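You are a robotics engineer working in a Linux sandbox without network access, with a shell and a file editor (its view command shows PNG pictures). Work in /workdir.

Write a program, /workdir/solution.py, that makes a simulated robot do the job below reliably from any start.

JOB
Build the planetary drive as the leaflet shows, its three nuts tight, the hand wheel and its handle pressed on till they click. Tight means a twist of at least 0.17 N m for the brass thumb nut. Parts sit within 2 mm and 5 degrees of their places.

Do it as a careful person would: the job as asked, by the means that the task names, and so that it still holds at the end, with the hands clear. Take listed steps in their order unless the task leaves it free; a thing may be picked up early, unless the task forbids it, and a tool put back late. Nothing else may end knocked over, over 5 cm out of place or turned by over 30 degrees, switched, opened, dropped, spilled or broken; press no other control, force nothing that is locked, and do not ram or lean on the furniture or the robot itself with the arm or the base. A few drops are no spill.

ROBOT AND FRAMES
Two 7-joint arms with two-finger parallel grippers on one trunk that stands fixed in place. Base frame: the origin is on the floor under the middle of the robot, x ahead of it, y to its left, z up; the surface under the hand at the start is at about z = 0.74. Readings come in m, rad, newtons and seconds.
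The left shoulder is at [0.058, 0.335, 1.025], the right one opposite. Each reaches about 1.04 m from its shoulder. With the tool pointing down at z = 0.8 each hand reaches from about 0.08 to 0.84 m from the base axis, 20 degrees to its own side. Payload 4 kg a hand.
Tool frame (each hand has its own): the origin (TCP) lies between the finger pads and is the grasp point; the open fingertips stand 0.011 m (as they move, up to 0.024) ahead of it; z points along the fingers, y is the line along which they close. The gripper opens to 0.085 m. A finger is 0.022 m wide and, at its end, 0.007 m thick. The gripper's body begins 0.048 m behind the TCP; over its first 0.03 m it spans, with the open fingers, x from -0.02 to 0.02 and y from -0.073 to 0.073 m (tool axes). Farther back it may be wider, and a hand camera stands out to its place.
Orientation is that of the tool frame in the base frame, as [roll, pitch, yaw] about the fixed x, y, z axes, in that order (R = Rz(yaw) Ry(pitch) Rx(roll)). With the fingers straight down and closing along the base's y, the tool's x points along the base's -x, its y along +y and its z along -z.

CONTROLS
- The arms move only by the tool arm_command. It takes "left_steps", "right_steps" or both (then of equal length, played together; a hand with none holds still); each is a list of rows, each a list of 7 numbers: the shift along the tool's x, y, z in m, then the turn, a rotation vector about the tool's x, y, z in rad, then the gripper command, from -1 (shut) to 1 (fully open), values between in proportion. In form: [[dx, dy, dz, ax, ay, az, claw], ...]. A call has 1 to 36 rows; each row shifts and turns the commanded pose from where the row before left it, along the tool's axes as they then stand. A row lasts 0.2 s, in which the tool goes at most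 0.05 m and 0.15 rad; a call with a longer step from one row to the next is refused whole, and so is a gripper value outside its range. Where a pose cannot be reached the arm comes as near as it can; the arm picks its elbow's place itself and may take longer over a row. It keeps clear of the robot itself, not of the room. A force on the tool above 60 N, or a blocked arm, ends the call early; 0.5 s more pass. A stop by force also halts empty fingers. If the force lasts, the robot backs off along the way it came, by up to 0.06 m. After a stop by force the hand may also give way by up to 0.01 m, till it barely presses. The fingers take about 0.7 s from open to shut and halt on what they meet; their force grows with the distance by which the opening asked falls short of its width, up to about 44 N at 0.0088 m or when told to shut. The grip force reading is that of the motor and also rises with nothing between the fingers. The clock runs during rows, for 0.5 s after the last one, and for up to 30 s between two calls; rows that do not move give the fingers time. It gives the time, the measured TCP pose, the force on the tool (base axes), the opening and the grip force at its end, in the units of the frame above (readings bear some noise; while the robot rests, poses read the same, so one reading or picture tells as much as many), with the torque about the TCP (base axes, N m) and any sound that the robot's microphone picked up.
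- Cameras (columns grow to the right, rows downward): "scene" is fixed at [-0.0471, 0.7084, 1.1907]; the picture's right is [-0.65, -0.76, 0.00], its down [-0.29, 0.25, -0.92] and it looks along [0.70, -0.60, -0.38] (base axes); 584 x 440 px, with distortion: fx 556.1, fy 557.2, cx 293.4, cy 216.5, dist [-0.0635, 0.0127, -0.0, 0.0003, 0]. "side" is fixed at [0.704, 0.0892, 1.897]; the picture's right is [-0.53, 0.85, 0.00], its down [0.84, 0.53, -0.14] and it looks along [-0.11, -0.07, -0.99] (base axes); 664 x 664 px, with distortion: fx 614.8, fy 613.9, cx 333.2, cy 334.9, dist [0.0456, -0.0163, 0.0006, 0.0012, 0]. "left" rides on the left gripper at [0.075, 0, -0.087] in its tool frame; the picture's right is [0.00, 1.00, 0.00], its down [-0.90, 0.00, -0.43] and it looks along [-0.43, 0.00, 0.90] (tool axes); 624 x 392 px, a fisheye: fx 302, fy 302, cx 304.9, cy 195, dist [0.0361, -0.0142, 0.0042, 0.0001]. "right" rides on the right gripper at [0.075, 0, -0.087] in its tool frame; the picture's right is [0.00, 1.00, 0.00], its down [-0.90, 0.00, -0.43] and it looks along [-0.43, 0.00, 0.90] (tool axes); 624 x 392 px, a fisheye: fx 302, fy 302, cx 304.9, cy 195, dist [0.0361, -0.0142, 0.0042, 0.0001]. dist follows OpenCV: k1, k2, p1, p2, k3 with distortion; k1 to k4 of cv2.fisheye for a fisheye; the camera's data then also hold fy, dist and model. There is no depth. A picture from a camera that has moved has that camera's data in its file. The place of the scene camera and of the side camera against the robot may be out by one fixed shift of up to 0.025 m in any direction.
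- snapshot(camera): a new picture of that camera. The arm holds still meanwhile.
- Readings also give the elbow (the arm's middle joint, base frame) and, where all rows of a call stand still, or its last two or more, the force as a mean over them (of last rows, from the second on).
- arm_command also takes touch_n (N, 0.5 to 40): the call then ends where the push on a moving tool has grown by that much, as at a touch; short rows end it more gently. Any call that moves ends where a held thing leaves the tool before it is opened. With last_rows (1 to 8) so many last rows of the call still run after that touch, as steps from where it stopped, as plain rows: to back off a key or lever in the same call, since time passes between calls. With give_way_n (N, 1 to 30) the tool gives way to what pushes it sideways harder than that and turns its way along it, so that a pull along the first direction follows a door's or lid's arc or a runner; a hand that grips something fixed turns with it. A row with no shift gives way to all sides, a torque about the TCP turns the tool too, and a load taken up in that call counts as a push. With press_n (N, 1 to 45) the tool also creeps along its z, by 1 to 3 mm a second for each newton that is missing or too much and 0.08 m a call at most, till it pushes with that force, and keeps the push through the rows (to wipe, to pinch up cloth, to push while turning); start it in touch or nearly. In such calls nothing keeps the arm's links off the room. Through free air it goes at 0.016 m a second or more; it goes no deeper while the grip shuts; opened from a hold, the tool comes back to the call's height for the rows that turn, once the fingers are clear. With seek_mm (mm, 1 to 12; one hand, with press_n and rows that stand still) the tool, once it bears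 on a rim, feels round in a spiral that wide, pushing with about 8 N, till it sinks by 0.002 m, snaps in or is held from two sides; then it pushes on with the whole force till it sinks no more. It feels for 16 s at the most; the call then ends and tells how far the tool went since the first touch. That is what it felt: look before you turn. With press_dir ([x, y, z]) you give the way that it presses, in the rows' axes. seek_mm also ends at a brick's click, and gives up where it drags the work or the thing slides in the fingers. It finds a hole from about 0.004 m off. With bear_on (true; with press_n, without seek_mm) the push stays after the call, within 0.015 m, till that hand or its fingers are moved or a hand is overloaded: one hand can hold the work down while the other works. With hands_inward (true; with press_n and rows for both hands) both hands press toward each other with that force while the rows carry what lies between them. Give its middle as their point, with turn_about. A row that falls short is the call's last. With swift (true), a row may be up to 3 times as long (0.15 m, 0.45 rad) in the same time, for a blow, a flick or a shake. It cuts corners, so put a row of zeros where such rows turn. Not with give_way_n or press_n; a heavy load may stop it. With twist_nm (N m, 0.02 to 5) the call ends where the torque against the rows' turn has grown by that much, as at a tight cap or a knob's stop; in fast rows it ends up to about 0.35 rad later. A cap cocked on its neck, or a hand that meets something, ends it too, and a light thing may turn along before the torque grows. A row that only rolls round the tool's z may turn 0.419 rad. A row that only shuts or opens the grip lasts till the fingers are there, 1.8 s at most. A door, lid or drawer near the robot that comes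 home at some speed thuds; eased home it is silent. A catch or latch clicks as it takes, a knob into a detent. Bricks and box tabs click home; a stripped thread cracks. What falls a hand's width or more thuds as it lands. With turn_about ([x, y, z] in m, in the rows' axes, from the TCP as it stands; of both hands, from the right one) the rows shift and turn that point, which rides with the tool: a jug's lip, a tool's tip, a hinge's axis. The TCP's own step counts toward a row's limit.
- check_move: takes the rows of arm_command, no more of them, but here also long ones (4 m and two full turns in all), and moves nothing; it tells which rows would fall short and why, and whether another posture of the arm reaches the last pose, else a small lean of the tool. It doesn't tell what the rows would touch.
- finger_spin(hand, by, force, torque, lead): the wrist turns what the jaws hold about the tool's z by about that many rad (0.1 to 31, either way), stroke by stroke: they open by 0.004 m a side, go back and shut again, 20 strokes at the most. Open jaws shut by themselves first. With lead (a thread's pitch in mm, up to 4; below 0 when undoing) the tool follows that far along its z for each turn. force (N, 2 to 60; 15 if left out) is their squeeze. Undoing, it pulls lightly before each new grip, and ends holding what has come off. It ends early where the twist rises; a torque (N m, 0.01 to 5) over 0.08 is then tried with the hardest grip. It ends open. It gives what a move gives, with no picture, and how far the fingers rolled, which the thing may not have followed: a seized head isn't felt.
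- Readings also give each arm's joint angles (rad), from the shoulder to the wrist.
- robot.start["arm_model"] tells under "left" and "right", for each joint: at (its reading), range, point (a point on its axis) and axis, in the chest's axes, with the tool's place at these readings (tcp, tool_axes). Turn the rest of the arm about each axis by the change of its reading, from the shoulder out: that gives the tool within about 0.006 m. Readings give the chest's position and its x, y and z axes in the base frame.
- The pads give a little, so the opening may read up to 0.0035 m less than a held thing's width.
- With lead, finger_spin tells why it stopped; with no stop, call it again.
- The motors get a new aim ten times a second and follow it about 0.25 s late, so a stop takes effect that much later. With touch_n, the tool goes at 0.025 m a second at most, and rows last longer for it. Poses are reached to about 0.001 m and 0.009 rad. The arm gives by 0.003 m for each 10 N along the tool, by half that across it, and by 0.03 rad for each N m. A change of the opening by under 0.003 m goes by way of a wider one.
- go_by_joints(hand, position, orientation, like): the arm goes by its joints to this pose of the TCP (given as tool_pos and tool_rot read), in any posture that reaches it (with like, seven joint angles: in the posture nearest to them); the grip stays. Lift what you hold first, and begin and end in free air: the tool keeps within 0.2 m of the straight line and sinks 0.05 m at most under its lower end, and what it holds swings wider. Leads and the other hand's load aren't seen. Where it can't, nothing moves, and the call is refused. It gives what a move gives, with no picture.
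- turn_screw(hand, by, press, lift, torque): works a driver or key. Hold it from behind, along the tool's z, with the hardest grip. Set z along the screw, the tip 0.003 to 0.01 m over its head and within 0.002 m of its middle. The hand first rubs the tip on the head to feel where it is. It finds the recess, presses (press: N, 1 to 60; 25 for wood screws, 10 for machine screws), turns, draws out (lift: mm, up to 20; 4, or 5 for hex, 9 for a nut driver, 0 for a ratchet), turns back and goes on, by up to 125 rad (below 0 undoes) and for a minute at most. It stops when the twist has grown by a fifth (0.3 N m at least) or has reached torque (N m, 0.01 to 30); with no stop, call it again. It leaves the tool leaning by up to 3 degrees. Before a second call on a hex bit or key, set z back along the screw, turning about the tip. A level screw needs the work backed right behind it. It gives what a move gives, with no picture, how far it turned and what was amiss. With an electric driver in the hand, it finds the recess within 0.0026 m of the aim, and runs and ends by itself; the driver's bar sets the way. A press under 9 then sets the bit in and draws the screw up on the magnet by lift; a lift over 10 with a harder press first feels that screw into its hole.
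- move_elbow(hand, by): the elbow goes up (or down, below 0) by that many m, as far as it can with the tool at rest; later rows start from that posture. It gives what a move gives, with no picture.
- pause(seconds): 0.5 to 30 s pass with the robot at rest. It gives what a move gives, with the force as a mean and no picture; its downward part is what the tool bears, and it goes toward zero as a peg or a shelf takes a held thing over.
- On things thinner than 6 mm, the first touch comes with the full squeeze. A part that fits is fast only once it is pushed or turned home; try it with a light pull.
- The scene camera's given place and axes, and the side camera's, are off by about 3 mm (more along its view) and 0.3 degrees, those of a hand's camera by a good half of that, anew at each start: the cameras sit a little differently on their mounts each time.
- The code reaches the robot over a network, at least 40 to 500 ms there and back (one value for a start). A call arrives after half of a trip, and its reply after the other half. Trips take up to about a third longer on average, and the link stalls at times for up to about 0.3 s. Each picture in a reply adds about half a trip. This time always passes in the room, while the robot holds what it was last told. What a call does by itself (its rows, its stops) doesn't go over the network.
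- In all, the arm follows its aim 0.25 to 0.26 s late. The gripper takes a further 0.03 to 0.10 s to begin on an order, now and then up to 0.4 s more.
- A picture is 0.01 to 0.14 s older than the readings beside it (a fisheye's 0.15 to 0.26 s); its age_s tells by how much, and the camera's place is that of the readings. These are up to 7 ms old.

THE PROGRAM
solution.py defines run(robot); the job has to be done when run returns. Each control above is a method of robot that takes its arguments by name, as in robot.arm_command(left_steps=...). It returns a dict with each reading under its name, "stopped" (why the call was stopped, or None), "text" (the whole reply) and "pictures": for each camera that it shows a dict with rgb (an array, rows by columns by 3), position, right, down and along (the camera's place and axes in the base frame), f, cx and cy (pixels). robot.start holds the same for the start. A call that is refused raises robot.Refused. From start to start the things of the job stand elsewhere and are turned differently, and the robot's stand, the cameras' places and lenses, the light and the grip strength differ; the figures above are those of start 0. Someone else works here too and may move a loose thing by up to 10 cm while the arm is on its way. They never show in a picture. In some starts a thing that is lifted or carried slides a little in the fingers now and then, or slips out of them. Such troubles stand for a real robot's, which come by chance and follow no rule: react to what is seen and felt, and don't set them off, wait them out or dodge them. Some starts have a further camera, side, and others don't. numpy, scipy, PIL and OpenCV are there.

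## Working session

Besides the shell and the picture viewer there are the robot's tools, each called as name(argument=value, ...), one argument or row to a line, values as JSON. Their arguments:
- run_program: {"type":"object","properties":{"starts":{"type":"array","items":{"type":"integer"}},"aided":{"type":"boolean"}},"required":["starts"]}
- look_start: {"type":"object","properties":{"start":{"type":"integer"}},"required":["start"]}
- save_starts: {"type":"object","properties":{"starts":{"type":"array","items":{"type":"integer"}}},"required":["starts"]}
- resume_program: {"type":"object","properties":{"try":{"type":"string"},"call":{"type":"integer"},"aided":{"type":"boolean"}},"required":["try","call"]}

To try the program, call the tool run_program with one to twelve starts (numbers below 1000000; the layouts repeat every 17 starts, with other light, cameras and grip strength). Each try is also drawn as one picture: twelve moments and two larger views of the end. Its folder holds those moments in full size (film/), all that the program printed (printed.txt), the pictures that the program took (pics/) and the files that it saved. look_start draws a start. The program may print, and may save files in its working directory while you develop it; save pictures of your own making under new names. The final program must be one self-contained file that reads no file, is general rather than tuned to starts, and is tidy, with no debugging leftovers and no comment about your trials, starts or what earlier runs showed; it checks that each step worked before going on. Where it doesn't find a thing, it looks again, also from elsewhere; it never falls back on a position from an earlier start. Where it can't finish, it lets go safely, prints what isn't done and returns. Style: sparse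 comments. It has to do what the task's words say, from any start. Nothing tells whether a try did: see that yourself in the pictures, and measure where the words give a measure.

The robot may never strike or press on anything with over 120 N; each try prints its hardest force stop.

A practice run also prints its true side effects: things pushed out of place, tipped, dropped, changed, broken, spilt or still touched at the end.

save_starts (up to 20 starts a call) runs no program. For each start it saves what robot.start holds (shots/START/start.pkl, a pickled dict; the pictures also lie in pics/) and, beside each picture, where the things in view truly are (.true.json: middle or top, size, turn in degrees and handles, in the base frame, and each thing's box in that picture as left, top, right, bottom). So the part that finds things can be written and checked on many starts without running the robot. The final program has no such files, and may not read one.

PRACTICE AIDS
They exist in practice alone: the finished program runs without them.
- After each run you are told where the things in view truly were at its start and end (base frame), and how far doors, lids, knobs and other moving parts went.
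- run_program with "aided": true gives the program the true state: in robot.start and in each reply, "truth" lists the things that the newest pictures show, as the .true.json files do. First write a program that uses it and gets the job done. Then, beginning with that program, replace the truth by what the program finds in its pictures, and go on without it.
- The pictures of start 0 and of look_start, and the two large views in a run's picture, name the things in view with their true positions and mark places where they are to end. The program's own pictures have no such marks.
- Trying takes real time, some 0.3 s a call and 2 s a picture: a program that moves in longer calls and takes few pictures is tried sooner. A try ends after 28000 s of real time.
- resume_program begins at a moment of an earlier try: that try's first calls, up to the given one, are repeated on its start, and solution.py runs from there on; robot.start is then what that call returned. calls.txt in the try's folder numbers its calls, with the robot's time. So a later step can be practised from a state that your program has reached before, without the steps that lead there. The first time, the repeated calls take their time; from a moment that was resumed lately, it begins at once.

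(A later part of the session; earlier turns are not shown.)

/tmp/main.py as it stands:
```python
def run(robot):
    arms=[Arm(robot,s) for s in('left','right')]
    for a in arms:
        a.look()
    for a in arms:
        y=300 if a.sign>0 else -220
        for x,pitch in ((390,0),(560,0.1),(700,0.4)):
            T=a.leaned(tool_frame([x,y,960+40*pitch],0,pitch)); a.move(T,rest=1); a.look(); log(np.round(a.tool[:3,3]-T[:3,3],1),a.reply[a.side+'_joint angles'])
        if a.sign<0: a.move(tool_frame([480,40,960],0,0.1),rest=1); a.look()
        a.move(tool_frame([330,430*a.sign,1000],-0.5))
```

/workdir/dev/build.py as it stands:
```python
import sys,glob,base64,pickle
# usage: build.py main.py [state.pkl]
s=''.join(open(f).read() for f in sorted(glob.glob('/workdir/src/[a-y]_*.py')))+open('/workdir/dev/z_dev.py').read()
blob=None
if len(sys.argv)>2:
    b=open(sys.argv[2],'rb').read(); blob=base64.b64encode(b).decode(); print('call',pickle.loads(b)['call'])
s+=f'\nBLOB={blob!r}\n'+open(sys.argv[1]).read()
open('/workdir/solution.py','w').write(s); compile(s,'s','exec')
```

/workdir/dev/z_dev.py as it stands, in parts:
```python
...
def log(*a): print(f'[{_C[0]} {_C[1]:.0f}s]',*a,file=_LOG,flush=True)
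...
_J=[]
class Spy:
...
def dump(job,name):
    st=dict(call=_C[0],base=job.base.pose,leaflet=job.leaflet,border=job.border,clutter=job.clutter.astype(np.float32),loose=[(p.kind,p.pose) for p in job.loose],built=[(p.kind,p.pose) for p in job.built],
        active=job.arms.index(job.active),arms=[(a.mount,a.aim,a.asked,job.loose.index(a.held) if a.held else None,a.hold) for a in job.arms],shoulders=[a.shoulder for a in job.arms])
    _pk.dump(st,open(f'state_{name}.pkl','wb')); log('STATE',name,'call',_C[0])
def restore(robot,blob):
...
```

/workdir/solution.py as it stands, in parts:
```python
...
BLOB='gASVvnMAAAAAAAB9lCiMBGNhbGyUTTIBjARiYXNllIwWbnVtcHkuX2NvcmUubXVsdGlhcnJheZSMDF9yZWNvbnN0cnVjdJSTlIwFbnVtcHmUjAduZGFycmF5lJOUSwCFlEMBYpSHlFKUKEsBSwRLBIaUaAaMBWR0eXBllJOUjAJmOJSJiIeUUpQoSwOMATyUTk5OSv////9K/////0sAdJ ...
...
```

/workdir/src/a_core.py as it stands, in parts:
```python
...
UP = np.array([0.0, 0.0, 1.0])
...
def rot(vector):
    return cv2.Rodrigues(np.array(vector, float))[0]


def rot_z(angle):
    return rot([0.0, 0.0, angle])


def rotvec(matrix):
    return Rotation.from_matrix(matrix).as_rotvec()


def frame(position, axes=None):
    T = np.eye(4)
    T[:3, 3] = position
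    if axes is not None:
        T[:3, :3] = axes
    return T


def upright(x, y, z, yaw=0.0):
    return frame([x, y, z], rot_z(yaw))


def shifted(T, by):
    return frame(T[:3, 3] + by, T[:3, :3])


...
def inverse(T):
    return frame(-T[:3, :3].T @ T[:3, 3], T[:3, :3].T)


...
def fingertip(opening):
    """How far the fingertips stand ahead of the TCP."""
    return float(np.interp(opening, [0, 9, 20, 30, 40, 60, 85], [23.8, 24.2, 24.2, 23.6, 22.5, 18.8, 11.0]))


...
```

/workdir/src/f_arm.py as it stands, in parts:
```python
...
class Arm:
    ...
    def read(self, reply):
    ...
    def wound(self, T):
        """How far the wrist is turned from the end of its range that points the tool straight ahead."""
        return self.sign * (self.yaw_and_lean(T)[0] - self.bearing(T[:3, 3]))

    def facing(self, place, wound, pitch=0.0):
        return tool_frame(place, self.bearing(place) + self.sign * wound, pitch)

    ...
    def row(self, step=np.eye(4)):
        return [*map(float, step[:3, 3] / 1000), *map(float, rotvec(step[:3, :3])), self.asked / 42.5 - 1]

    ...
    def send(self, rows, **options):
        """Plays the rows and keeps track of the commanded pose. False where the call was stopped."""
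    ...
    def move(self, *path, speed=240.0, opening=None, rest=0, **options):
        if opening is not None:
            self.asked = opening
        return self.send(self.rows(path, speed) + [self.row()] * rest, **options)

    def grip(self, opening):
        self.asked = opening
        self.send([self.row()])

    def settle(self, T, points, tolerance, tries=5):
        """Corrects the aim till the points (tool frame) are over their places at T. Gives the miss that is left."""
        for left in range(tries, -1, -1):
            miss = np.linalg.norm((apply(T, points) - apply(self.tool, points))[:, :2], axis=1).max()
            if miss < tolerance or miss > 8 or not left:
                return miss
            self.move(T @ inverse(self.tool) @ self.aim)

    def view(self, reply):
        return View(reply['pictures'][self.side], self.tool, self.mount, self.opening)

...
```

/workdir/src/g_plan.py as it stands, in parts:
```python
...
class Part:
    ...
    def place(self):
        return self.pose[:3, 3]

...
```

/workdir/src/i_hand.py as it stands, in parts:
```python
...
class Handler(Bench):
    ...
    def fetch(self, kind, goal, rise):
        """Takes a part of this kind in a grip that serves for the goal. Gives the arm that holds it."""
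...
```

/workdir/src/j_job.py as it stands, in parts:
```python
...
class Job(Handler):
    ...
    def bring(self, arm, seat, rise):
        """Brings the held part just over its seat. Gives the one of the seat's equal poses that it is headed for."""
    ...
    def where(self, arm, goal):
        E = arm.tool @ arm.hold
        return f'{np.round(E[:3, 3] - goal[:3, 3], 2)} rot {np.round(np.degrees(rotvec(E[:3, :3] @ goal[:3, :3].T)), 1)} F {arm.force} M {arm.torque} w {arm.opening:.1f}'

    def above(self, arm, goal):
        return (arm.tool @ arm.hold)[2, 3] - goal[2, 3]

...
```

View /tmp/a.png

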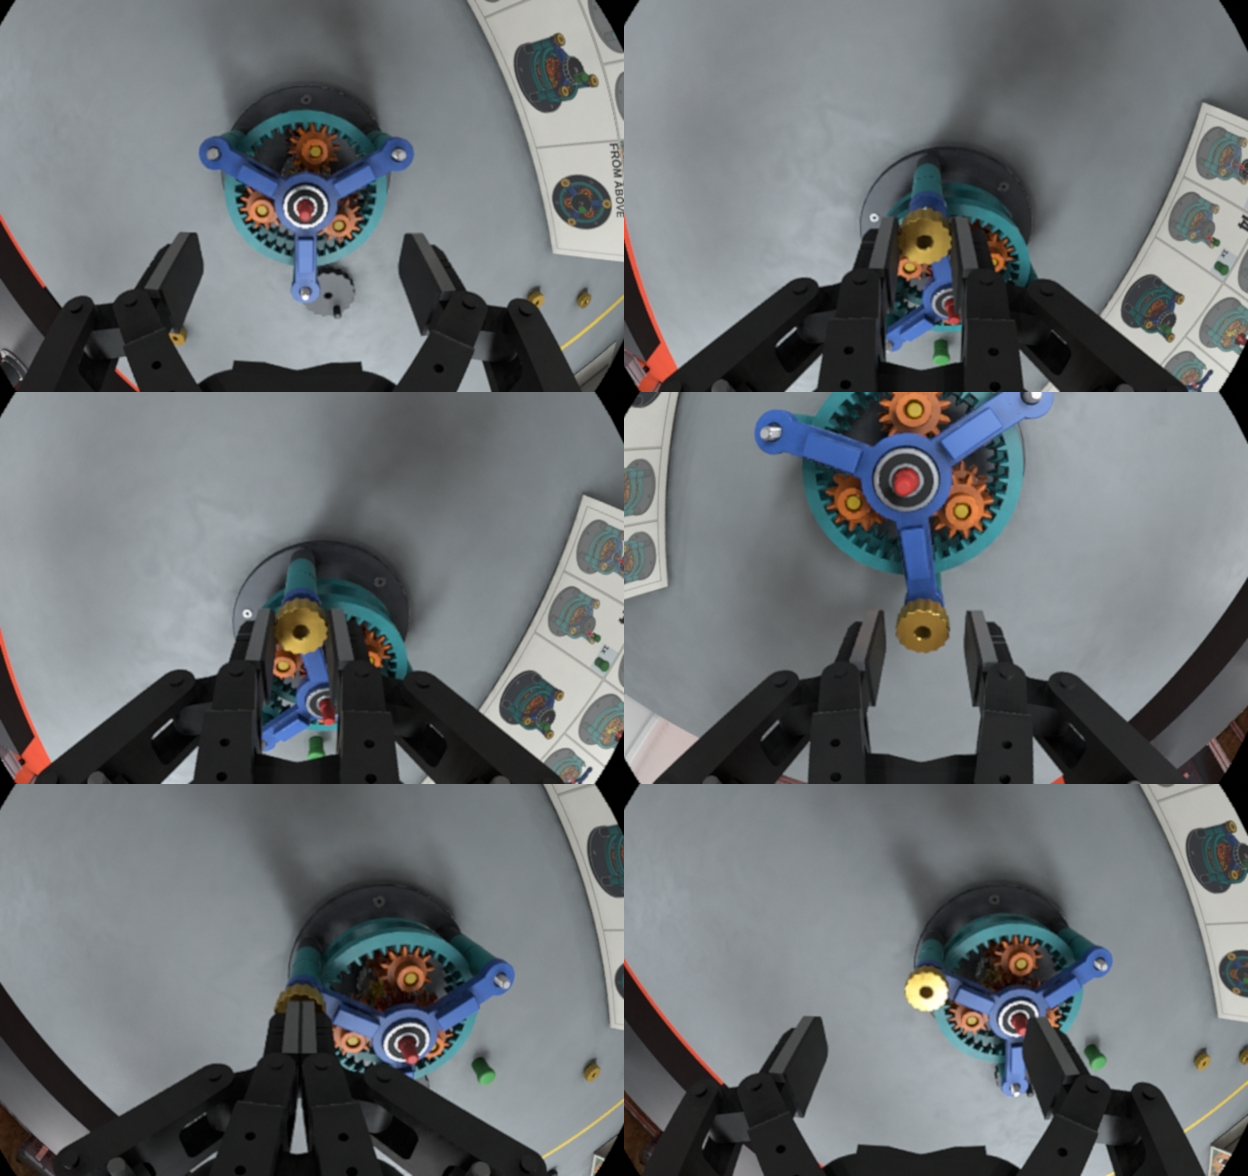

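```bash
cd /workdir; cat > dev/main2.py <<'E'
def tr(arm,what='nut'):
    r=arm.robot.snapshot(camera=arm.side); arm.view(r)
    t=r.get('truth',[]); t=t['things'] if isinstance(t,dict) else t
    log('     truth',[(np.round(np.array(x['centre'])*1000,2).tolist(),x['yaw'],x.get('size')) for x in t if what in x['name'] and x['centre'][2]>0.78])
def run(robot):
    robot=Spy(robot)
    job=restore(robot,BLOB) if BLOB else Job(robot); _J.append(job)
    try:
        steps=job.steps()
        job.loose=[p for p in job.loose if not (p.kind=='nut' and p.place[0]<500)]
        kind,seat,rise=steps[16]; seat=seat(); rise=12
        arm=job.fetch(kind,seat,rise); goal=job.bring(arm,seat,rise); dump(job,'a'); tr(arm); log(arm.robot.snapshot(camera=arm.side).get('truth'))
        arm.move(shifted(arm.aim,-UP*(job.above(arm,goal)+2)),touch_n=5); log('lowered',job.where(arm,goal)); dump(job,'b'); tr(arm)
        arm.send([arm.row()]*3,press_n=6); log('pressed',job.where(arm,goal)); tr(arm)
        def about(T,a): return goal@upright(0,0,0,-a)@inverse(goal)@T
        T0=arm.aim
        for k in range(3):
            arm.move(about(arm.aim,0.3)); log('turned',job.where(arm,goal)); tr(arm)
        arm.move(shifted(arm.aim,UP*3),touch_n=4); log('pulled',job.where(arm,goal)); tr(arm)
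        dump(job,'c')
    except Exception:
        log(_tb.format_exc()); print(_tb.format_exc()[-400:])
E
python dev/build.py dev/main2.py runs/011_start17/state_14.pkl
```

```text
call 327
```

resume_program(
  try="011_start17",
  call=327,
  aided=true,
)

```text
start 17: the program ran to its end; ended at 498 s after 28 calls; force stops 0; side effects: drive nut1 is still touched; picture: runs/012_start17/film.png
truly, at the start (base frame, m): ball bearing middle [0.509, -0.032, 0.744], turned 148.0 degrees; ball bearing middle [0.714, -0.407, 0.744], turned -123.0 degrees; pulley carrier middle [0.525, 0.461, 0.758], turned 170.0 degrees; sun carrier middle [0.763, -0.18, 0.761], turned 162.0 degrees; ring gear middle [0.53, 0.214, 0.752], turned -14.0 degrees; planet gear middle [0.553, -0.172, 0.749], turned 59.0 degrees; planet gear middle [0.497, 0.077, 0.749], turned 150.0 degrees; planet gear middle [0.507, -0.287, 0.749], turned 26.0 degrees; ring gear middle [0.726, 0.253, 0.752], turned -69.0 degrees; planet gear middle [0.559, 0.098, 0.749], turned -92.0 degrees; planet gear middle [0.794, 0.051, 0.749], turned 85.0 degrees; planet gear middle [0.568, -0.364, 0.749], turned -60.0 degrees; sun gear middle [0.636, -0.25, 0.765], turned -54.0 degrees; bearing bridge middle [0.66, 0.44, 0.746], turned 94.0 degrees; brass thumb nut middle [0.93, -0.317, 0.747], turned 83.0 degrees; brass thumb nut middle [0.84, -0.241, 0.747], turned -47.0 degrees
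truly, at the end (base frame, m): ball bearing middle [0.665, 0.039, 0.827], turned -45.0 degrees; pulley carrier middle [0.669, 0.046, 0.769], turned 148.0 degrees; sun carrier middle [0.67, 0.045, 0.791], turned 138.0 degrees; ring gear middle [0.673, 0.04, 0.808], turned -90.0 degrees; planet gear middle [0.681, 0.065, 0.779], turned 50.0 degrees; planet gear middle [0.635, 0.041, 0.779], turned 171.0 degrees; planet gear middle [0.684, 0.062, 0.804], turned 66.0 degrees; ring gear middle [0.673, 0.04, 0.783], turned -90.0 degrees; planet gear middle [0.679, 0.013, 0.779], turned -129.0 degrees; planet gear middle [0.674, 0.011, 0.804], turned 67.0 degrees; planet gear middle [0.635, 0.046, 0.804], turned -113.0 degrees; sun gear middle [0.665, 0.04, 0.82], turned -43.0 degrees; bearing bridge middle [0.657, 0.026, 0.827], turned 150.0 degrees; brass thumb nut middle [0.93, -0.317, 0.747], turned 83.0 degrees; brass thumb nut middle [0.634, -0.014, 0.841], turned -83.0 degrees; brass thumb nut middle [0.44, -0.05, 0.747], turned 150.0 degrees
```

```bash
cd /workdir; cut -c1-700 runs/012_start17/log.txt
```

```text
[327 0s] direct [3.4, inf]
[327 0s] pick nut right [ 839. -242.  740.] yaw -2.62 lean 12
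[329 475s]    (look 1 right) [ 0.1  1.3 -0.   0.3 -0.1  1.3  0.5]
[329 475s]   seen [0.6 0.7 0. ] score 0.59 colour 0.99
[333 480s]   gripped 23.1 err [ 0.7  0.3 -0.9] F [-0.6 -0.6 -0.1]
[336 485s]    (look 2 right) [ 0.4  0.8 -0.1  1.2  0.   0.9  0.3]
[336 485s]   hold fixed [-0.29 -0.17 -0.06] [-0. -0.  0.] score 0.50
[336 485s]   hold moved [-0.33 -0.16 -0.07] [ 0. -0. -0.] score 0.51
[336 485s]   hold free [-0.5  -0.2   0.19] [ 0.  -0.1  0. ] score 0.51
[341 489s]   over seat: yaw -2.36 lean 12 miss 0.05 [ 0.05 -0.02 15.17] rot [-0.4 -0.4  0. ] F [-0.5 -0.2 -0.3] M [0.02 0.02 0.04] w 23.1
[341 489s] STATE a call 341
[342 489s]    (look 3 right) [ 0.4  0.8 -0.1  1.2  0.   0.9  0.3]
[342 489s]      truth [([634.0, -14.0, 850.0], -32.0, [0.024, 0.024, 0.015])]
[343 489s] [{'name': 'ball bearing', 'centre': [0.665, 0.039, 0.827], 'size': [0.026, 0.026, 0.008], 'yaw': -45.0, 'tilt': 0, 'foot_top_z': [0.823, 0.831]}, {'name': 'pulley carrier', 'centre': [0.669, 0.046, 0.769], 'size': [0.068, 0.061, 0.036], 'yaw': 148.0, 'tilt': 0, 'foot_top_z': [0.751, 0.787]}, {'name': 'sun carrier', 'centre': [0.67, 0.045, 0.791], 'size': [0.068, 0.061, 0.042], 'yaw': 138.0, 'tilt': 0, 'foot_top_z': [0.77, 0.812]}, {'name': 'ring gear', 'centre': [0.673, 0.04, 0.808], 'size': [0.125, 0.125, 0.025], 'yaw': -90.0, 'tilt': 0, 'foot_top_z': [0.795, 0.82]}, {'name': 'planet gear', 'centre': [0.681, 0.065, 0.779], 'size': [0.034, 0.034, 0.018], 'yaw': 50.0, 'tilt': 0, 'f
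[344 491s]    ! arm_command ['stopped in row 1 (right hand): touch']
[344 491s] lowered [-0.    0.12  6.17] rot [-0.3 -0.3  0.1] F [-0.2  0.6  0.6] M [0.01 0.02 0.  ] w 23.1
[344 491s] STATE b call 344
[345 491s]    (look 4 right) [ 0.4  0.8 -0.1  1.2  0.   0.9  0.3]
[345 491s]      truth [([634.0, -14.0, 841.0], -32.0, [0.024, 0.024, 0.015])]
[346 492s] pressed [0.1  0.12 6.17] rot [-0.3 -0.3  0.1] F [-3.  -2.3  5.7] M [-0.03  0.07  0.03] w 23.1
[347 492s]    (look 5 right) [ 0.4  0.8 -0.1  1.2  0.   0.9  0.3]
[347 492s]      truth [([634.0, -14.0, 841.0], -32.0, [0.024, 0.024, 0.015])]
[348 494s] turned [0.04 0.37 6.28] rot [ -0.1  -0.4 -17.1] F [-4.1 -1.7  5.4] M [-0.01  0.01  0.03] w 23.1
[349 494s]    (look 6 right) [ 0.5  0.8  0.   1.2 -0.   0.9 -0. ]
[349 494s]      truth [([634.0, -14.0, 841.0], -49.0, [0.024, 0.024, 0.015])]
[350 496s] turned [0.24 0.34 6.07] rot [ -0.3  -0.3 -34.3] F [-4.6 -0.6  4.3] M [-0.05  0.04  0.03] w 23.1
[351 496s]    (look 7 right) [ 0.6  0.8  0.2  1.2 -0.   0.9 -0.3]
[351 496s]      truth [([634.0, -14.0, 841.0], -66.0, [0.024, 0.024, 0.015])]
[352 497s] turned [0.09 0.25 5.97] rot [ -0.2  -0.1 -51.3] F [-5.2 -1.5  6.6] M [-0.09  0.08  0.  ] w 23.1
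[353 497s]    (look 8 right) [ 0.7  0.9  0.3  1.2 -0.1  1.  -0.6]
[353 497s]      truth [([634.0, -14.0, 841.0], -83.0, [0.024, 0.024, 0.015])]
[354 498s] pulled [0.09 0.22 5.97] rot [ -0.3  -0.1 -51.3] F [-3.4 -2.   2.1] M [-0.01  0.   -0.03] w 23.1
[355 498s]    (look 9 right) [ 0.7  0.9  0.3  1.2 -0.1  1.  -0.6]
[355 498s]      truth [([634.0, -14.0, 841.0], -83.0, [0.024, 0.024, 0.015])]
[355 498s] STATE c call 355
```

```bash
cd /workdir; cat > dev/main2.py <<'E'
def tr(arm,what='nut'):
    r=arm.robot.snapshot(camera=arm.side); arm.view(r)
    t=r.get('truth',[]); t=t['things'] if isinstance(t,dict) else t
    log('     truth',[(np.round(np.array(x['centre'])*1000,2).tolist(),x['yaw'],x.get('foot_top_z'),x['tilt']) for x in t if what in x['name'] and x['centre'][2]>0.78])
def run(robot):
    robot=Spy(robot)
    job=restore(robot,BLOB) if BLOB else Job(robot); _J.append(job)
    try:
        steps=job.steps(); arm=job.active
        kind,seat,rise=steps[16]; goal=seat()
        def st(): return f'{np.round(arm.tool[:3,3]-P,2)} wound {arm.wound(arm.tool):.2f} F {arm.force} M {arm.torque} w {arm.opening:.1f} gf {arm.reply[arm.side+"_grip_force"]}'
        P=goal[:3,3]+UP*(8+fingertip(24))
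        arm.move(shifted(arm.aim,UP*6),touch_n=5); log('pulled',job.where(arm,goal)); tr(arm)
        arm.grip(33); tr(arm)
        for k in range(12):
            arm.move(arm.facing(P,0.15),opening=33); arm.settle(arm.facing(P,0.15),[[0,0,24]],0.6,2); log('back',st())
            arm.grip(21); log('grip',st())
            step=frame([0,0,1.0*0.418/6.283],rot_z(0.418))
            ok=arm.send([arm.row(step)]*12,twist_nm=0.08); log('turn',st()); tr(arm)
            if not ok: break
            arm.grip(33)
        dump(job,'d')
        for k in range(8):
            ok=arm.send([arm.row(frame([0,0,0],rot_z(0.02)))]+[arm.row()]*2); log('more',st())
        tr(arm)
    except Exception:
        log(_tb.format_exc()); print(_tb.format_exc()[-400:])
E
python dev/build.py dev/main2.py runs/012_start17/state_c.pkl
```

```text
call 355
```

resume_program(
  try="012_start17",
  call=355,
  aided=true,
)

```text
start 17: the program ran to its end; ended at 555 s after 31 calls; force stops 0; side effects: drive lid is still touched; drive nut1 is still touched; picture: runs/013_start17/film.png
truly, at the start (base frame, m): ball bearing middle [0.509, -0.032, 0.744], turned 148.0 degrees; ball bearing middle [0.714, -0.407, 0.744], turned -123.0 degrees; pulley carrier middle [0.525, 0.461, 0.758], turned 170.0 degrees; sun carrier middle [0.763, -0.18, 0.761], turned 162.0 degrees; ring gear middle [0.53, 0.214, 0.752], turned -14.0 degrees; planet gear middle [0.553, -0.172, 0.749], turned 59.0 degrees; planet gear middle [0.497, 0.077, 0.749], turned 150.0 degrees; planet gear middle [0.507, -0.287, 0.749], turned 26.0 degrees; ring gear middle [0.726, 0.253, 0.752], turned -69.0 degrees; planet gear middle [0.559, 0.098, 0.749], turned -92.0 degrees; planet gear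 middle [0.794, 0.051, 0.749], turned 85.0 degrees; planet gear middle [0.568, -0.364, 0.749], turned -60.0 degrees; sun gear middle [0.636, -0.25, 0.765], turned -54.0 degrees; bearing bridge middle [0.66, 0.44, 0.746], turned 94.0 degrees; brass thumb nut middle [0.93, -0.317, 0.747], turned 83.0 degrees; brass thumb nut middle [0.84, -0.241, 0.747], turned -47.0 degrees
truly, at the end (base frame, m): ball bearing middle [0.665, 0.04, 0.827], turned -45.0 degrees; pulley carrier middle [0.669, 0.046, 0.769], turned 148.0 degrees; sun carrier middle [0.67, 0.045, 0.791], turned 138.0 degrees; ring gear middle [0.673, 0.04, 0.808], turned -90.0 degrees; planet gear middle [0.681, 0.065, 0.779], turned 50.0 degrees; planet gear middle [0.635, 0.041, 0.779], turned 171.0 degrees; planet gear middle [0.684, 0.062, 0.804], turned 66.0 degrees; ring gear middle [0.673, 0.04, 0.783], turned -90.0 degrees; planet gear middle [0.679, 0.013, 0.779], turned -129.0 degrees; planet gear middle [0.674, 0.011, 0.804], turned 67.0 degrees; planet gear middle [0.635, 0.046, 0.804], turned -113.0 degrees; sun gear middle [0.665, 0.04, 0.82], turned -44.0 degrees; bearing bridge middle [0.658, 0.026, 0.827], turned 150.0 degrees; brass thumb nut middle [0.93, -0.317, 0.747], turned 83.0 degrees; brass thumb nut middle [0.634, -0.014, 0.839], turned 52.0 degrees; brass thumb nut middle [0.44, -0.05, 0.747], turned 150.0 degrees
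```

```bash
cd /workdir; grep -v look runs/013_start17/log.txt | cut -c1-300
```

```text
[356 499s]    ! arm_command ['stopped in row 1 (right hand): touch']
[356 499s] pulled [0.2  0.38 6.07] rot [ -0.2  -0.  -36.3] F [-0.8 -0.6 -1.4] M [-0.02  0.07 -0.01] w 23.1
[357 499s]      truth [([634.0, -14.0, 841.0], -83.0, [0.833, 0.848], 0)]
[359 501s]      truth [([634.0, -14.0, 841.0], -83.0, [0.833, 0.848], 0)]
[362 509s] back [ 0.09  0.83 -0.39] wound 0.15 F [0.9 0.6 0.2] M [-0.02  0.    0.01] w 33.1 gf 0.0
[363 510s] grip [0.09 0.13 0.41] wound 0.15 F [-2.1 -2.2  0.3] M [-0.01  0.03 -0.02] w 23.4 gf 10.7
[364 515s] turn [ 0.19  0.13 -0.89] wound 5.18 F [-1.3 -2.8 -0.4] M [-0.05  0.07  0.01] w 23.4 gf 10.1
[365 515s]      truth [([634.0, -14.0, 840.0], -11.0, [0.832, 0.847], 0)]
[369 526s] back [ 0.89 -0.07  0.81] wound 0.15 F [-0.2 -0.4  0. ] M [0.   0.01 0.03] w 32.6 gf 0.1
[370 527s] grip [0.69 0.43 1.11] wound 0.15 F [-0.3  0.7 -0.4] M [ 0.   -0.01  0.06] w 24.0 gf 14.6
[371 532s] turn [-0.11  0.73  0.71] wound 5.17 F [ 1.8  1.6 -0.7] M [ 0.03 -0.07  0.01] w 24.0 gf 14.7
[372 532s]      truth [([634.0, -14.0, 839.0], 62.0, [0.832, 0.847], 0)]
[374 542s] back [-0.01  0.43 -2.79] wound 0.15 F [ 0.6  0.7 -0.5] M [-0.02  0.04  0.  ] w 33.2 gf 0.1
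[375 543s] grip [-0.21  0.13 -2.69] wound 0.15 F [ 0.1 -0.7  0.7] M [ 0.02 -0.01 -0.01] w 23.1 gf 10.5
[376 544s]    ! arm_command ['stopped in row 1 (right hand): the torque grew by the amount asked; the commanded pose is now the measured one']
[376 544s] turn [-1.11 -0.37 -1.89] wound 0.23 F [-2.3  0.2  2.8] M [-0.03  0.02 -0.03] w 23.1 gf 11.0
[377 544s]      truth [([634.0, -14.0, 839.0], 61.0, [0.832, 0.847], 0)]
[377 544s] STATE d call 377
[378 546s] more [-1.11 -0.27 -1.89] wound 0.25 F [-2.1 -1.9  2.9] M [-0.03  0.05  0.01] w 23.1 gf 10.4
[379 547s] more [-1.11 -0.27 -1.89] wound 0.27 F [-2.5 -1.5  3.2] M [-0.05  0.04  0.01] w 23.1 gf 10.5
[380 548s] more [-1.11 -0.27 -1.89] wound 0.29 F [-0.3 -1.   2. ] M [0.05 0.   0.03] w 23.1 gf 10.4
[381 550s] more [-1.01 -0.27 -1.89] wound 0.30 F [-2.1  0.6  2.6] M [0.03 0.04 0.03] w 23.1 gf 10.8
[382 551s] more [-1.11 -0.17 -1.89] wound 0.33 F [-3.6  0.4  2.4] M [0.06 0.03 0.08] w 23.1 gf 10.6
[383 552s] more [-1.11 -0.17 -1.89] wound 0.35 F [-1.9  0.   3.1] M [-0.02  0.04  0.06] w 23.1 gf 10.4
[384 553s] more [-1.11 -0.17 -1.89] wound 0.37 F [-1.9  0.7  4. ] M [ 0.02 -0.01  0.03] w 23.1 gf 11.0
[385 554s] more [-1.11 -0.17 -1.99] wound 0.38 F [-2.3  1.4  3.5] M [0.01 0.01 0.01] w 23.1 gf 9.7
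[386 554s]      truth [([634.0, -14.0, 839.0], 52.0, [0.832, 0.847], 0)]
```

```bash
cd /workdir; cat >> dev/z_dev.py <<'E'
_send=Arm.send
def _send2(self,rows,**o):
    want=self.aim
    for r in rows: want=want@frame(1000*np.array(r[:3]),rot(r[3:6]))
    ok=_send(self,rows,**o)
    if VERBOSE: log('      .',self.side[0],len(rows),o or '',np.round(self.tool[:3,3]-want[:3,3],1),np.round(1000*rotvec(self.tool[:3,:3]@want[:3,:3].T)),'F',self.force,'w',round(self.opening,1))
    return ok
Arm.send=_send2
VERBOSE=True
E
cat > dev/main2.py <<'E'
def tr(arm,what='nut'):
    r=arm.robot.snapshot(camera=arm.side); arm.view(r)
    t=r.get('truth',[]); t=t['things'] if isinstance(t,dict) else t
    log('     truth',[(np.round(np.array(x['centre'])*1000,2).tolist(),x['yaw'],x.get('foot_top_z'),x['tilt']) for x in t if what in x['name'] and x['centre'][2]>0.78])
def run(robot):
    robot=Spy(robot)
    job=restore(robot,BLOB) if BLOB else Job(robot); _J.append(job)
    try:
        steps=job.steps(); arm=job.active
        kind,seat,rise=steps[16]; goal=seat()
        def st(): return f'{np.round(arm.tool[:3,3]-P,2)} wound {arm.wound(arm.tool):.3f} M {arm.torque} w {arm.opening:.1f} gf {arm.reply[arm.side+"_grip_force"]}'
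        P=goal[:3,3]+UP*(9.5+fingertip(24))
        arm.grip(33)
        for k in range(12):
            arm.move(arm.facing(P,0.15),opening=33); arm.settle(arm.facing(P,0.15),[[0,0,24]],0.9,2); log('back',st())
            arm.grip(21)
            step=frame([0,0,1.0*0.418/6.283],rot_z(0.418))
            ok=arm.send([arm.row(step)]*12,twist_nm=0.08); log('turn',st()); tr(arm)
            if not ok: break
            arm.grip(33)
            arm.send([arm.row(inverse(step))]*12)
        dump(job,'e')
        arm.grip(33); arm.move(arm.facing(P,1.0)); arm.settle(arm.facing(P,1.0),[[0,0,24]],0.7,3); arm.grip(0); dump(job,'f')
        for k in range(24):
            ok=arm.send([arm.row(frame([0,0,0],rot_z(0.03)))]+[arm.row()]*2); 
            m=[arm.torque[2]]+[arm.read(robot.pause(seconds=0.5)) and arm.torque[2] for _ in range(2)]
            log('more',st(),np.round(np.mean(m),3))
            if k%6==5: tr(arm)
        tr(arm)
    except Exception:
        log(_tb.format_exc()); print(_tb.format_exc()[-400:])
E
python dev/build.py dev/main2.py runs/013_start17/state_d.pkl
```

```text
call 377
```

resume_program(
  try="013_start17",
  call=377,
  aided=true,
)

```text
start 17: the program ran to its end; ended at 714 s after 119 calls; force stops 0; side effects: drive nut1 is still touched; picture: runs/014_start17/film.png
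truly, at the start (base frame, m): ball bearing middle [0.509, -0.032, 0.744], turned 148.0 degrees; ball bearing middle [0.714, -0.407, 0.744], turned -123.0 degrees; pulley carrier middle [0.525, 0.461, 0.758], turned 170.0 degrees; sun carrier middle [0.763, -0.18, 0.761], turned 162.0 degrees; ring gear middle [0.53, 0.214, 0.752], turned -14.0 degrees; planet gear middle [0.553, -0.172, 0.749], turned 59.0 degrees; planet gear middle [0.497, 0.077, 0.749], turned 150.0 degrees; planet gear middle [0.507, -0.287, 0.749], turned 26.0 degrees; ring gear middle [0.726, 0.253, 0.752], turned -69.0 degrees; planet gear middle [0.559, 0.098, 0.749], turned -92.0 degrees; planet gear middle [0.794, 0.051, 0.749], turned 85.0 degrees; planet gear middle [0.568, -0.364, 0.749], turned -60.0 degrees; sun gear middle [0.636, -0.25, 0.765], turned -54.0 degrees; bearing bridge middle [0.66, 0.44, 0.746], turned 94.0 degrees; brass thumb nut middle [0.93, -0.317, 0.747], turned 83.0 degrees; brass thumb nut middle [0.84, -0.241, 0.747], turned -47.0 degrees
truly, at the end (base frame, m): ball bearing middle [0.665, 0.041, 0.827], turned -45.0 degrees; pulley carrier middle [0.669, 0.046, 0.769], turned 148.0 degrees; sun carrier middle [0.67, 0.045, 0.791], turned 138.0 degrees; ring gear middle [0.673, 0.041, 0.808], turned -90.0 degrees; planet gear middle [0.681, 0.065, 0.779], turned 50.0 degrees; planet gear middle [0.635, 0.041, 0.779], turned 171.0 degrees; planet gear middle [0.684, 0.062, 0.804], turned 66.0 degrees; ring gear middle [0.673, 0.041, 0.783], turned -90.0 degrees; planet gear middle [0.679, 0.013, 0.779], turned -129.0 degrees; planet gear middle [0.674, 0.011, 0.804], turned 67.0 degrees; planet gear middle [0.635, 0.046, 0.804], turned -113.0 degrees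; sun gear middle [0.665, 0.04, 0.82], turned -44.0 degrees; bearing bridge middle [0.657, 0.027, 0.827], turned 150.0 degrees; brass thumb nut middle [0.93, -0.317, 0.747], turned 83.0 degrees; brass thumb nut middle [0.634, -0.014, 0.835], turned -52.0 degrees; brass thumb nut middle [0.44, -0.05, 0.747], turned 150.0 degrees
```

```bash
cd /workdir; grep -v look runs/014_start17/log.txt | awk '/more/{m=1} !(m&&/ \. /)' | cut -c1-200
```

```text
[378 546s]       . r 1  [ 0.6  0.4 -1.5] [ 0. -0.  5.] F [-0.3  0.  -0.4] w 32.8
[379 546s]       . r 1  [ 0.4  0.1 -1.6] [-1. -1.  1.] F [0.7 0.1 1. ] w 32.8
[379 546s] back [ 0.39  0.13 -1.59] wound 0.149 M [ 0.   -0.02 -0.03] w 32.8 gf 0.1
[380 548s]       . r 1  [ 0.4  0.2 -1.1] [-3. -1.  1.] F [-0.2 -0.2 -0.7] w 23.6
[381 553s]       . r 12 {'twist_nm': 0.08} [ 0.1  0.3 -1.3] [-2. -4. -2.] F [ 1.7 -2.3  2.3] w 23.5
[381 553s] turn [ 0.09  0.33 -2.09] wound 5.168 M [0.01 0.   0.02] w 23.5 gf 10.1
[382 553s]      truth [([634.0, -14.0, 838.0], 139.0, [0.831, 0.846], 0)]
[383 554s]       . r 1  [-0.8  0.9 -2.7] [-4. -4.  0.] F [-0.5 -1.  -1.2] w 32.9
[384 560s]       . r 12  [ 0.4  0.3 -2. ] [3. 1. 4.] F [ 0.7 -0.4 -0.5] w 32.9
[385 560s]       . r 1  [ 0.6  0.1 -1. ] [ 2. -1.  4.] F [ 0.5  0.3 -0.4] w 32.9
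[385 560s] back [ 0.59  0.13 -0.99] wound 0.146 M [0.03 0.04 0.01] w 32.9 gf 0.0
[386 561s]       . r 1  [ 0.6  0.1 -0.9] [ 2. -1.  4.] F [-0.3  0.8  0.5] w 24.2
[387 566s]       . r 12 {'twist_nm': 0.08} [-0.   0.2 -1.5] [4. 1. 4.] F [-3.  -0.1  0.7] w 24.2
[387 566s] turn [-0.01  0.23 -2.29] wound 5.162 M [-0.02  0.04  0.01] w 24.2 gf 15.3
[388 566s]      truth [([634.0, -14.0, 837.0], -148.0, [0.83, 0.845], 0)]
[389 568s]       . r 1  [ 0.8 -0.5 -1.3] [4. 1. 4.] F [ 0.1  0.6 -0.2] w 33.3
[390 573s]       . r 12  [ 0.8  0.  -0.9] [ 2. -1.  5.] F [ 0.3  0.2 -0.3] w 33.3
[391 574s]       . r 1  [ 0.9 -0.2 -1.3] [ 2. -1.  1.] F [ 1.4 -0.1 -1. ] w 33.3
[392 574s]       . r 1  [ 0.2 -0.5 -1.5] [-1.  3.  1.] F [-0.2 -0.5  0.1] w 33.3
[393 575s]       . r 1  [ 0.3 -0.  -0.6] [1. 1. 2.] F [-0.3 -0.1  0. ] w 33.3
[393 575s] back [0.09 0.53 0.91] wound 0.150 M [-0.01  0.    0.02] w 33.3 gf 0.1
[394 577s]       . r 1  [ 0.4 -0.4 -0.6] [-3.  2.  0.] F [-1.8 -2.2  0.8] w 23.7
[395 582s]       . r 12 {'twist_nm': 0.08} [ 0.3 -0.1 -1.1] [3. 1. 7.] F [-0.5 -0.3  1.3] w 23.2
[395 582s] turn [ 0.09  0.43 -0.39] wound 5.161 M [0.   0.03 0.  ] w 23.2 gf 10.8
[396 582s]      truth [([634.0, -14.0, 837.0], -71.0, [0.829, 0.844], 0)]
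[397 583s]       . r 1  [ 0.3 -0.  -2.1] [4. 1. 5.] F [0.  0.1 0.8] w 32.7
[398 588s]       . r 12  [ 1.6 -0.2 -0.9] [3. 1. 4.] F [0.2 0.  1.1] w 32.7
[399 589s]       . r 1  [ 0.9  0.2 -1.5] [-0.  2.  4.] F [ 0.1  0.2 -0.2] w 32.7
[399 589s] back [ 0.89  0.23 -1.49] wound 0.146 M [ 0.01 -0.02  0.02] w 32.7 gf 0.0
[400 590s]       . r 1  [ 0.9  0.1 -0.8] [1. 1. 4.] F [-1.3  0.8 -0.7] w 24.0
[401 595s]       . r 12 {'twist_nm': 0.08} [-0.   0.5 -1.3] [5. 1. 3.] F [-1.3 -0.5 -0.3] w 24.0
[401 595s] turn [-0.01  0.53 -2.09] wound 5.163 M [ 0.02  0.01 -0.02] w 24.0 gf 15.3
[402 595s]      truth [([634.0, -14.0, 836.0], 3.0, [0.828, 0.843], 0)]
[403 596s]       . r 1  [-0.   0.6 -1.1] [3. 1. 5.] F [-0.5  0.2 -0.3] w 33.4
[404 601s]       . r 12  [ 0.7  0.3 -0.3] [ 2. -1.  3.] F [ 0.   0.  -0.6] w 33.4
[405 602s]       . r 1  [ 0.9  0.2 -0.1] [ 2. -1.  1.] F [0.7 0.4 0.4] w 33.4
[406 603s]       . r 1  [ 1.7  0.5 -0.2] [ 4. -3.  1.] F [-0.5  0.   0.4] w 33.4
[406 603s] back [ 0.79  0.23 -0.09] wound 0.149 M [0.02 0.02 0.02] w 33.4 gf 0.0
[407 604s]       . r 1  [0.4 0.4 0.1] [-3.  2.  1.] F [-1.  -0.5  3. ] w 23.4
[408 609s]       . r 12 {'twist_nm': 0.08} [ 0.9 -0.  -1. ] [ 1. -7.  1.] F [0.8 0.8 1.7] w 23.1
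[408 609s] turn [-0.01 -0.27 -1.69] wound 5.165 M [ 0.    0.02 -0.01] w 23.1 gf 10.8
[409 609s]      truth [([634.0, -14.0, 835.0], 79.0, [0.828, 0.843], 0)]
[410 610s]       . r 1  [ 0.3  0.7 -1.2] [6. 1. 4.] F [-0.4 -0.3  0.6] w 33.0
[411 616s]       . r 12  [ 0.9  0.1 -0.4] [ 1. -4.  3.] F [-0.3  0.5  0.1] w 33.0
[412 616s]       . r 1  [ 1.   0.7 -0.3] [-1. -2.  3.] F [-0.7  0.1 -0.2] w 33.0
[413 617s]       . r 1  [ 0.8  0.8 -0.8] [-2. -5.  3.] F [ 0.1 -0.5  0.9] w 33.0
[413 617s] back [-0.21  0.03 -0.49] wound 0.150 M [ 0.    0.01 -0.04] w 33.0 gf 0.2
[414 618s]       . r 1  [ 1.   0.7 -0.7] [-1.  2.  3.] F [-0.1 -0.3 -0.3] w 24.0
[415 621s]    ! arm_command ['stopped in row 6 (right hand): the torque grew by the amount asked; the commanded pose is now the measured one']
[415 621s]       . r 12 {'twist_nm': 0.08} [1.  0.3 0.2] [   6.   -2. 2839.] F [ 0.   0.  -0.5] w 23.1
[415 621s] turn [-0.01 -0.47 -0.29] wound 2.329 M [-0.03 -0.05 -0.05] w 23.1 gf 12.9
[416 621s]      truth [([634.0, -14.0, 835.0], -29.0, [0.827, 0.842], 0)]
[416 621s] STATE e call 416
[417 622s]       . r 1  [0. 0. 0.] [0. 0. 2.] F [ 0.3 -0.6  0.7] w 33.0
[418 625s]       . r 10  [-0.   0.  -0.5] [ 3. -2. 11.] F [ 0.8 -0.1  0.2] w 33.0
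[419 626s]       . r 1  [ 0.1  0.  -0.4] [ 5. -3. 11.] F [-0.4  0.6  0.2] w 23.9
[419 626s] STATE f call 419
[420 627s]       . r 3  [ 0.2  0.  -0.4] [3. 2. 9.] F [-1.5  1.4  0.4] w 23.9
[422 630s] more [ 0.19  0.03 -0.39] wound 1.022 M [ 0.02 -0.01  0.04] w 23.9 gf 40.1 0.043
[425 633s] more [ 0.19  0.03 -0.39] wound 1.049 M [0.02 0.02 0.06] w 23.9 gf 39.9 0.073
[428 637s] more [ 0.19  0.03 -0.39] wound 1.079 M [-0.03  0.    0.04] w 23.9 gf 40.0 0.047
[431 640s] more [ 0.19  0.03 -0.39] wound 1.110 M [-0.02  0.03  0.05] w 23.9 gf 39.7 0.05
[434 644s] more [ 0.19  0.03 -0.39] wound 1.140 M [0.03 0.   0.  ] w 23.9 gf 39.7 0.053
[437 647s] more [ 0.19  0.03 -0.39] wound 1.175 M [-0.07 -0.03  0.05] w 23.9 gf 40.5 0.07
[438 647s]      truth [([634.0, -14.0, 835.0], -40.0, [0.827, 0.842], 0)]
[441 651s] more [ 0.19  0.03 -0.39] wound 1.199 M [-0.03 -0.02  0.08] w 23.9 gf 40.5 0.083
[444 655s] more [ 0.39  0.03 -0.69] wound 1.232 M [-0.06 -0.05  0.04] w 23.9 gf 39.7 0.083
[447 658s] more [ 0.29  0.03 -0.69] wound 1.261 M [-0.04  0.05  0.08] w 23.9 gf 39.6 0.137
[450 662s] more [ 0.29  0.03 -0.69] wound 1.292 M [-0.03  0.1   0.08] w 23.9 gf 39.6 0.113
[453 665s] more [ 0.29 -0.07 -0.69] wound 1.320 M [-0.03  0.05  0.05] w 23.9 gf 39.8 0.12
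[456 669s] more [ 0.39 -0.07 -0.69] wound 1.348 M [ 0.11 -0.1   0.05] w 23.9 gf 39.9 0.1
[457 669s]      truth [([634.0, -14.0, 835.0], -48.0, [0.827, 0.842], 0)]
[460 673s] more [ 0.29 -0.07 -0.69] wound 1.381 M [-0.01  0.09  0.04] w 23.9 gf 39.8 0.07
[463 677s] more [ 0.29  0.03 -0.59] wound 1.413 M [-0.02  0.05  0.07] w 23.9 gf 39.7 0.083
[466 680s] more [ 0.29  0.03 -0.59] wound 1.439 M [-0.19  0.09 -0.01] w 23.9 gf 39.3 0.047
[469 684s] more [ 0.09  0.33 -0.49] wound 1.473 M [ 0.   -0.01  0.02] w 23.7 gf 39.5 0.047
[472 687s] more [ 0.19  0.13 -0.49] wound 1.501 M [ 0.02 -0.05  0.09] w 23.7 gf 39.4 0.073
[475 691s] more [ 0.29 -0.07 -0.39] wound 1.536 M [ 0.04 -0.1  -0.07] w 23.7 gf 39.5 -0.007
[476 691s]      truth [([634.0, -14.0, 835.0], -49.0, [0.827, 0.842], 0)]
[479 695s] more [ 0.19  0.03 -0.39] wound 1.561 M [ 0.02 -0.06  0.02] w 23.7 gf 39.6 0.053
[482 699s] more [ 0.19 -0.07 -0.39] wound 1.591 M [-0.15  0.15  0.03] w 23.0 gf 40.6 0.04
[485 702s] more [ 0.19  0.13 -0.39] wound 1.623 M [-0.1   0.19  0.08] w 23.0 gf 39.7 0.13
[488 706s] more [ 0.19  0.03 -0.39] wound 1.652 M [ 0.  -0.1  0.1] w 23.0 gf 40.0 0.137
[491 710s] more [ 0.19  0.13 -0.39] wound 1.680 M [-0.03  0.02  0.05] w 23.0 gf 39.7 0.143
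[494 713s] more [ 0.29 -0.07 -0.39] wound 1.707 M [ 0.02 -0.06  0.12] w 23.0 gf 40.0 0.153
[495 713s]      truth [([634.0, -14.0, 835.0], -52.0, [0.827, 0.842], 0)]
[496 713s]      truth [([634.0, -14.0, 835.0], -52.0, [0.827, 0.842], 0)]
```

```bash
cd /workdir; python - <<'E'
s=open('dev/main2.py').read()
i=s.index("        arm.grip(33)\n        for k in range(12)"); j=s.index("    except Exception")
s=s[:i]+'''        tr(arm)
        for tw in (0.1,0.15,0.2,0.25,0.3,0.35,0.4,0.5,0.6,0.8):
            ok=arm.send([arm.row(frame([0,0,0],rot_z(0.02)))]*25,twist_nm=tw); log('twist',tw,st()); tr(arm)
            arm.grip(30); arm.move(arm.facing(P,1.0)); arm.grip(0)
'''+s[j:]
open('dev/main2.py','w').write(s)
E
python dev/build.py dev/main2.py runs/014_start17/state_f.pkl
```

```text
call 419
```

resume_program(
  try="014_start17",
  call=419,
  aided=true,
)

```text
start 17: the program ran to its end; ended at 708 s after 51 calls; force stops 0; side effects: drive nut1 is still touched; picture: runs/015_start17/film.png
truly, at the start (base frame, m): ball bearing middle [0.509, -0.032, 0.744], turned 148.0 degrees; ball bearing middle [0.714, -0.407, 0.744], turned -123.0 degrees; pulley carrier middle [0.525, 0.461, 0.758], turned 170.0 degrees; sun carrier middle [0.763, -0.18, 0.761], turned 162.0 degrees; ring gear middle [0.53, 0.214, 0.752], turned -14.0 degrees; planet gear middle [0.553, -0.172, 0.749], turned 59.0 degrees; planet gear middle [0.497, 0.077, 0.749], turned 150.0 degrees; planet gear middle [0.507, -0.287, 0.749], turned 26.0 degrees; ring gear middle [0.726, 0.253, 0.752], turned -69.0 degrees; planet gear middle [0.559, 0.098, 0.749], turned -92.0 degrees; planet gear middle [0.794, 0.051, 0.749], turned 85.0 degrees; planet gear middle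 [0.568, -0.364, 0.749], turned -60.0 degrees; sun gear middle [0.636, -0.25, 0.765], turned -54.0 degrees; bearing bridge middle [0.66, 0.44, 0.746], turned 94.0 degrees; brass thumb nut middle [0.93, -0.317, 0.747], turned 83.0 degrees; brass thumb nut middle [0.84, -0.241, 0.747], turned -47.0 degrees
truly, at the end (base frame, m): ball bearing middle [0.665, 0.041, 0.827], turned -45.0 degrees; pulley carrier middle [0.669, 0.046, 0.769], turned 148.0 degrees; sun carrier middle [0.67, 0.045, 0.791], turned 138.0 degrees; ring gear middle [0.673, 0.041, 0.808], turned -90.0 degrees; planet gear middle [0.681, 0.065, 0.779], turned 50.0 degrees; planet gear middle [0.635, 0.041, 0.779], turned 171.0 degrees; planet gear middle [0.684, 0.062, 0.804], turned 66.0 degrees; ring gear middle [0.673, 0.041, 0.783], turned -90.0 degrees; planet gear middle [0.679, 0.013, 0.779], turned -129.0 degrees; planet gear middle [0.674, 0.011, 0.804], turned 67.0 degrees; planet gear middle [0.635, 0.046, 0.804], turned -113.0 degrees; sun gear middle [0.665, 0.04, 0.82], turned -44.0 degrees; bearing bridge middle [0.657, 0.027, 0.827], turned 150.0 degrees; brass thumb nut middle [0.93, -0.317, 0.747], turned 83.0 degrees; brass thumb nut middle [0.634, -0.014, 0.835], turned -62.0 degrees; brass thumb nut middle [0.44, -0.05, 0.747], turned 150.0 degrees
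```

```bash
cd /workdir; grep -v -e look -e ' \. ' runs/015_start17/log.txt | cut -c1-160 ; python - <<'E'
s=open('dev/main2.py').read()
i=s.index("        tr(arm)\n        for tw"); j=s.index("    except Exception")
s=s[:i]+'''        tr(arm)
        for tw in (0.17,0.25,0.35,0.5):
            arm.read(robot.finger_spin(hand=arm.side,by=2,lead=1.0,torque=tw)); log('spin',tw,st()); tr(arm)
'''+s[j:]
open('dev/main2.py','w').write(s)
E
python dev/build.py dev/main2.py runs/014_start17/state_f.pkl
```

```text
[420 0s]      truth [([634.0, -14.0, 835.0], -29.0, [0.827, 0.842], 0)]
[421 628s]    ! arm_command ['stopped in row 3 (right hand): the torque grew by the amount asked; the commanded pose is now the measured one']
[421 628s] twist 0.1 [ 0.09  0.23 -0.59] wound 1.007 M [-0.01 -0.01 -0.09] w 23.9 gf 39.8
[422 628s]      truth [([634.0, -14.0, 835.0], -30.0, [0.827, 0.842], 0)]
[426 634s]    ! arm_command ['stopped in row 7 (right hand): the torque grew by the amount asked; the commanded pose is now the measured one']
[426 634s] twist 0.15 [-0.11  0.03  0.21] wound 1.113 M [-0.01  0.    0.02] w 24.3 gf 40.1
[427 634s]      truth [([634.0, -14.0, 835.0], -37.0, [0.827, 0.842], 0)]
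[431 641s]    ! arm_command ['stopped in row 8 (right hand): the torque grew by the amount asked; the commanded pose is now the measured one']
[431 641s] twist 0.2 [ 0.49 -0.27  0.31] wound 1.125 M [0.   0.03 0.01] w 23.7 gf 40.7
[432 641s]      truth [([634.0, -14.0, 835.0], -44.0, [0.827, 0.842], 0)]
[436 646s]    ! arm_command ['stopped in row 4 (right hand): the torque grew by the amount asked; the commanded pose is now the measured one']
[436 646s] twist 0.25 [0.19 0.03 0.41] wound 1.050 M [-0.01  0.03 -0.13] w 23.1 gf 39.9
[437 646s]      truth [([634.0, -14.0, 835.0], -46.0, [0.827, 0.842], 0)]
[441 654s]    ! arm_command ['stopped in row 10 (right hand): the torque grew by the amount asked; the commanded pose is now the measured one']
[441 654s] twist 0.3 [-0.11  0.03 -0.49] wound 1.146 M [ 0.1  -0.07 -0.09] w 23.3 gf 39.4
[442 654s]      truth [([634.0, -14.0, 835.0], -50.0, [0.827, 0.842], 0)]
[446 662s]    ! arm_command ['stopped in row 12 (right hand): the torque grew by the amount asked; the commanded pose is now the measured one']
[446 662s] twist 0.35 [-0.01 -0.07 -0.29] wound 1.213 M [ 0.05 -0.09 -0.09] w 23.4 gf 39.3
[447 662s]      truth [([634.0, -14.0, 835.0], -53.0, [0.827, 0.842], 0)]
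[451 671s]    ! arm_command ['stopped in row 17 (right hand): the torque grew by the amount asked; the commanded pose is now the measured one']
[451 671s] twist 0.4 [-0.61  0.63  0.61] wound 1.303 M [ 0.03 -0.03 -0.05] w 23.7 gf 40.0
[452 671s]      truth [([634.0, -14.0, 835.0], -57.0, [0.827, 0.842], 0)]
[456 683s] twist 0.5 [ 0.49 -0.47 -0.19] wound 1.488 M [-0.03  0.06  0.29] w 24.1 gf 40.1
[457 683s]      truth [([634.0, -14.0, 835.0], -60.0, [0.827, 0.842], 0)]
[461 694s] twist 0.6 [ 0.39 -0.27  0.51] wound 1.487 M [0.01 0.05 0.27] w 24.0 gf 39.9
[462 694s]      truth [([634.0, -14.0, 835.0], -61.0, [0.827, 0.842], 0)]
[466 704s] twist 0.8 [-0.21  0.23 -0.09] wound 1.490 M [ 0.   -0.04  0.32] w 23.5 gf 40.0
[467 704s]      truth [([634.0, -14.0, 835.0], -62.0, [0.827, 0.842], 0)]
call 419
```

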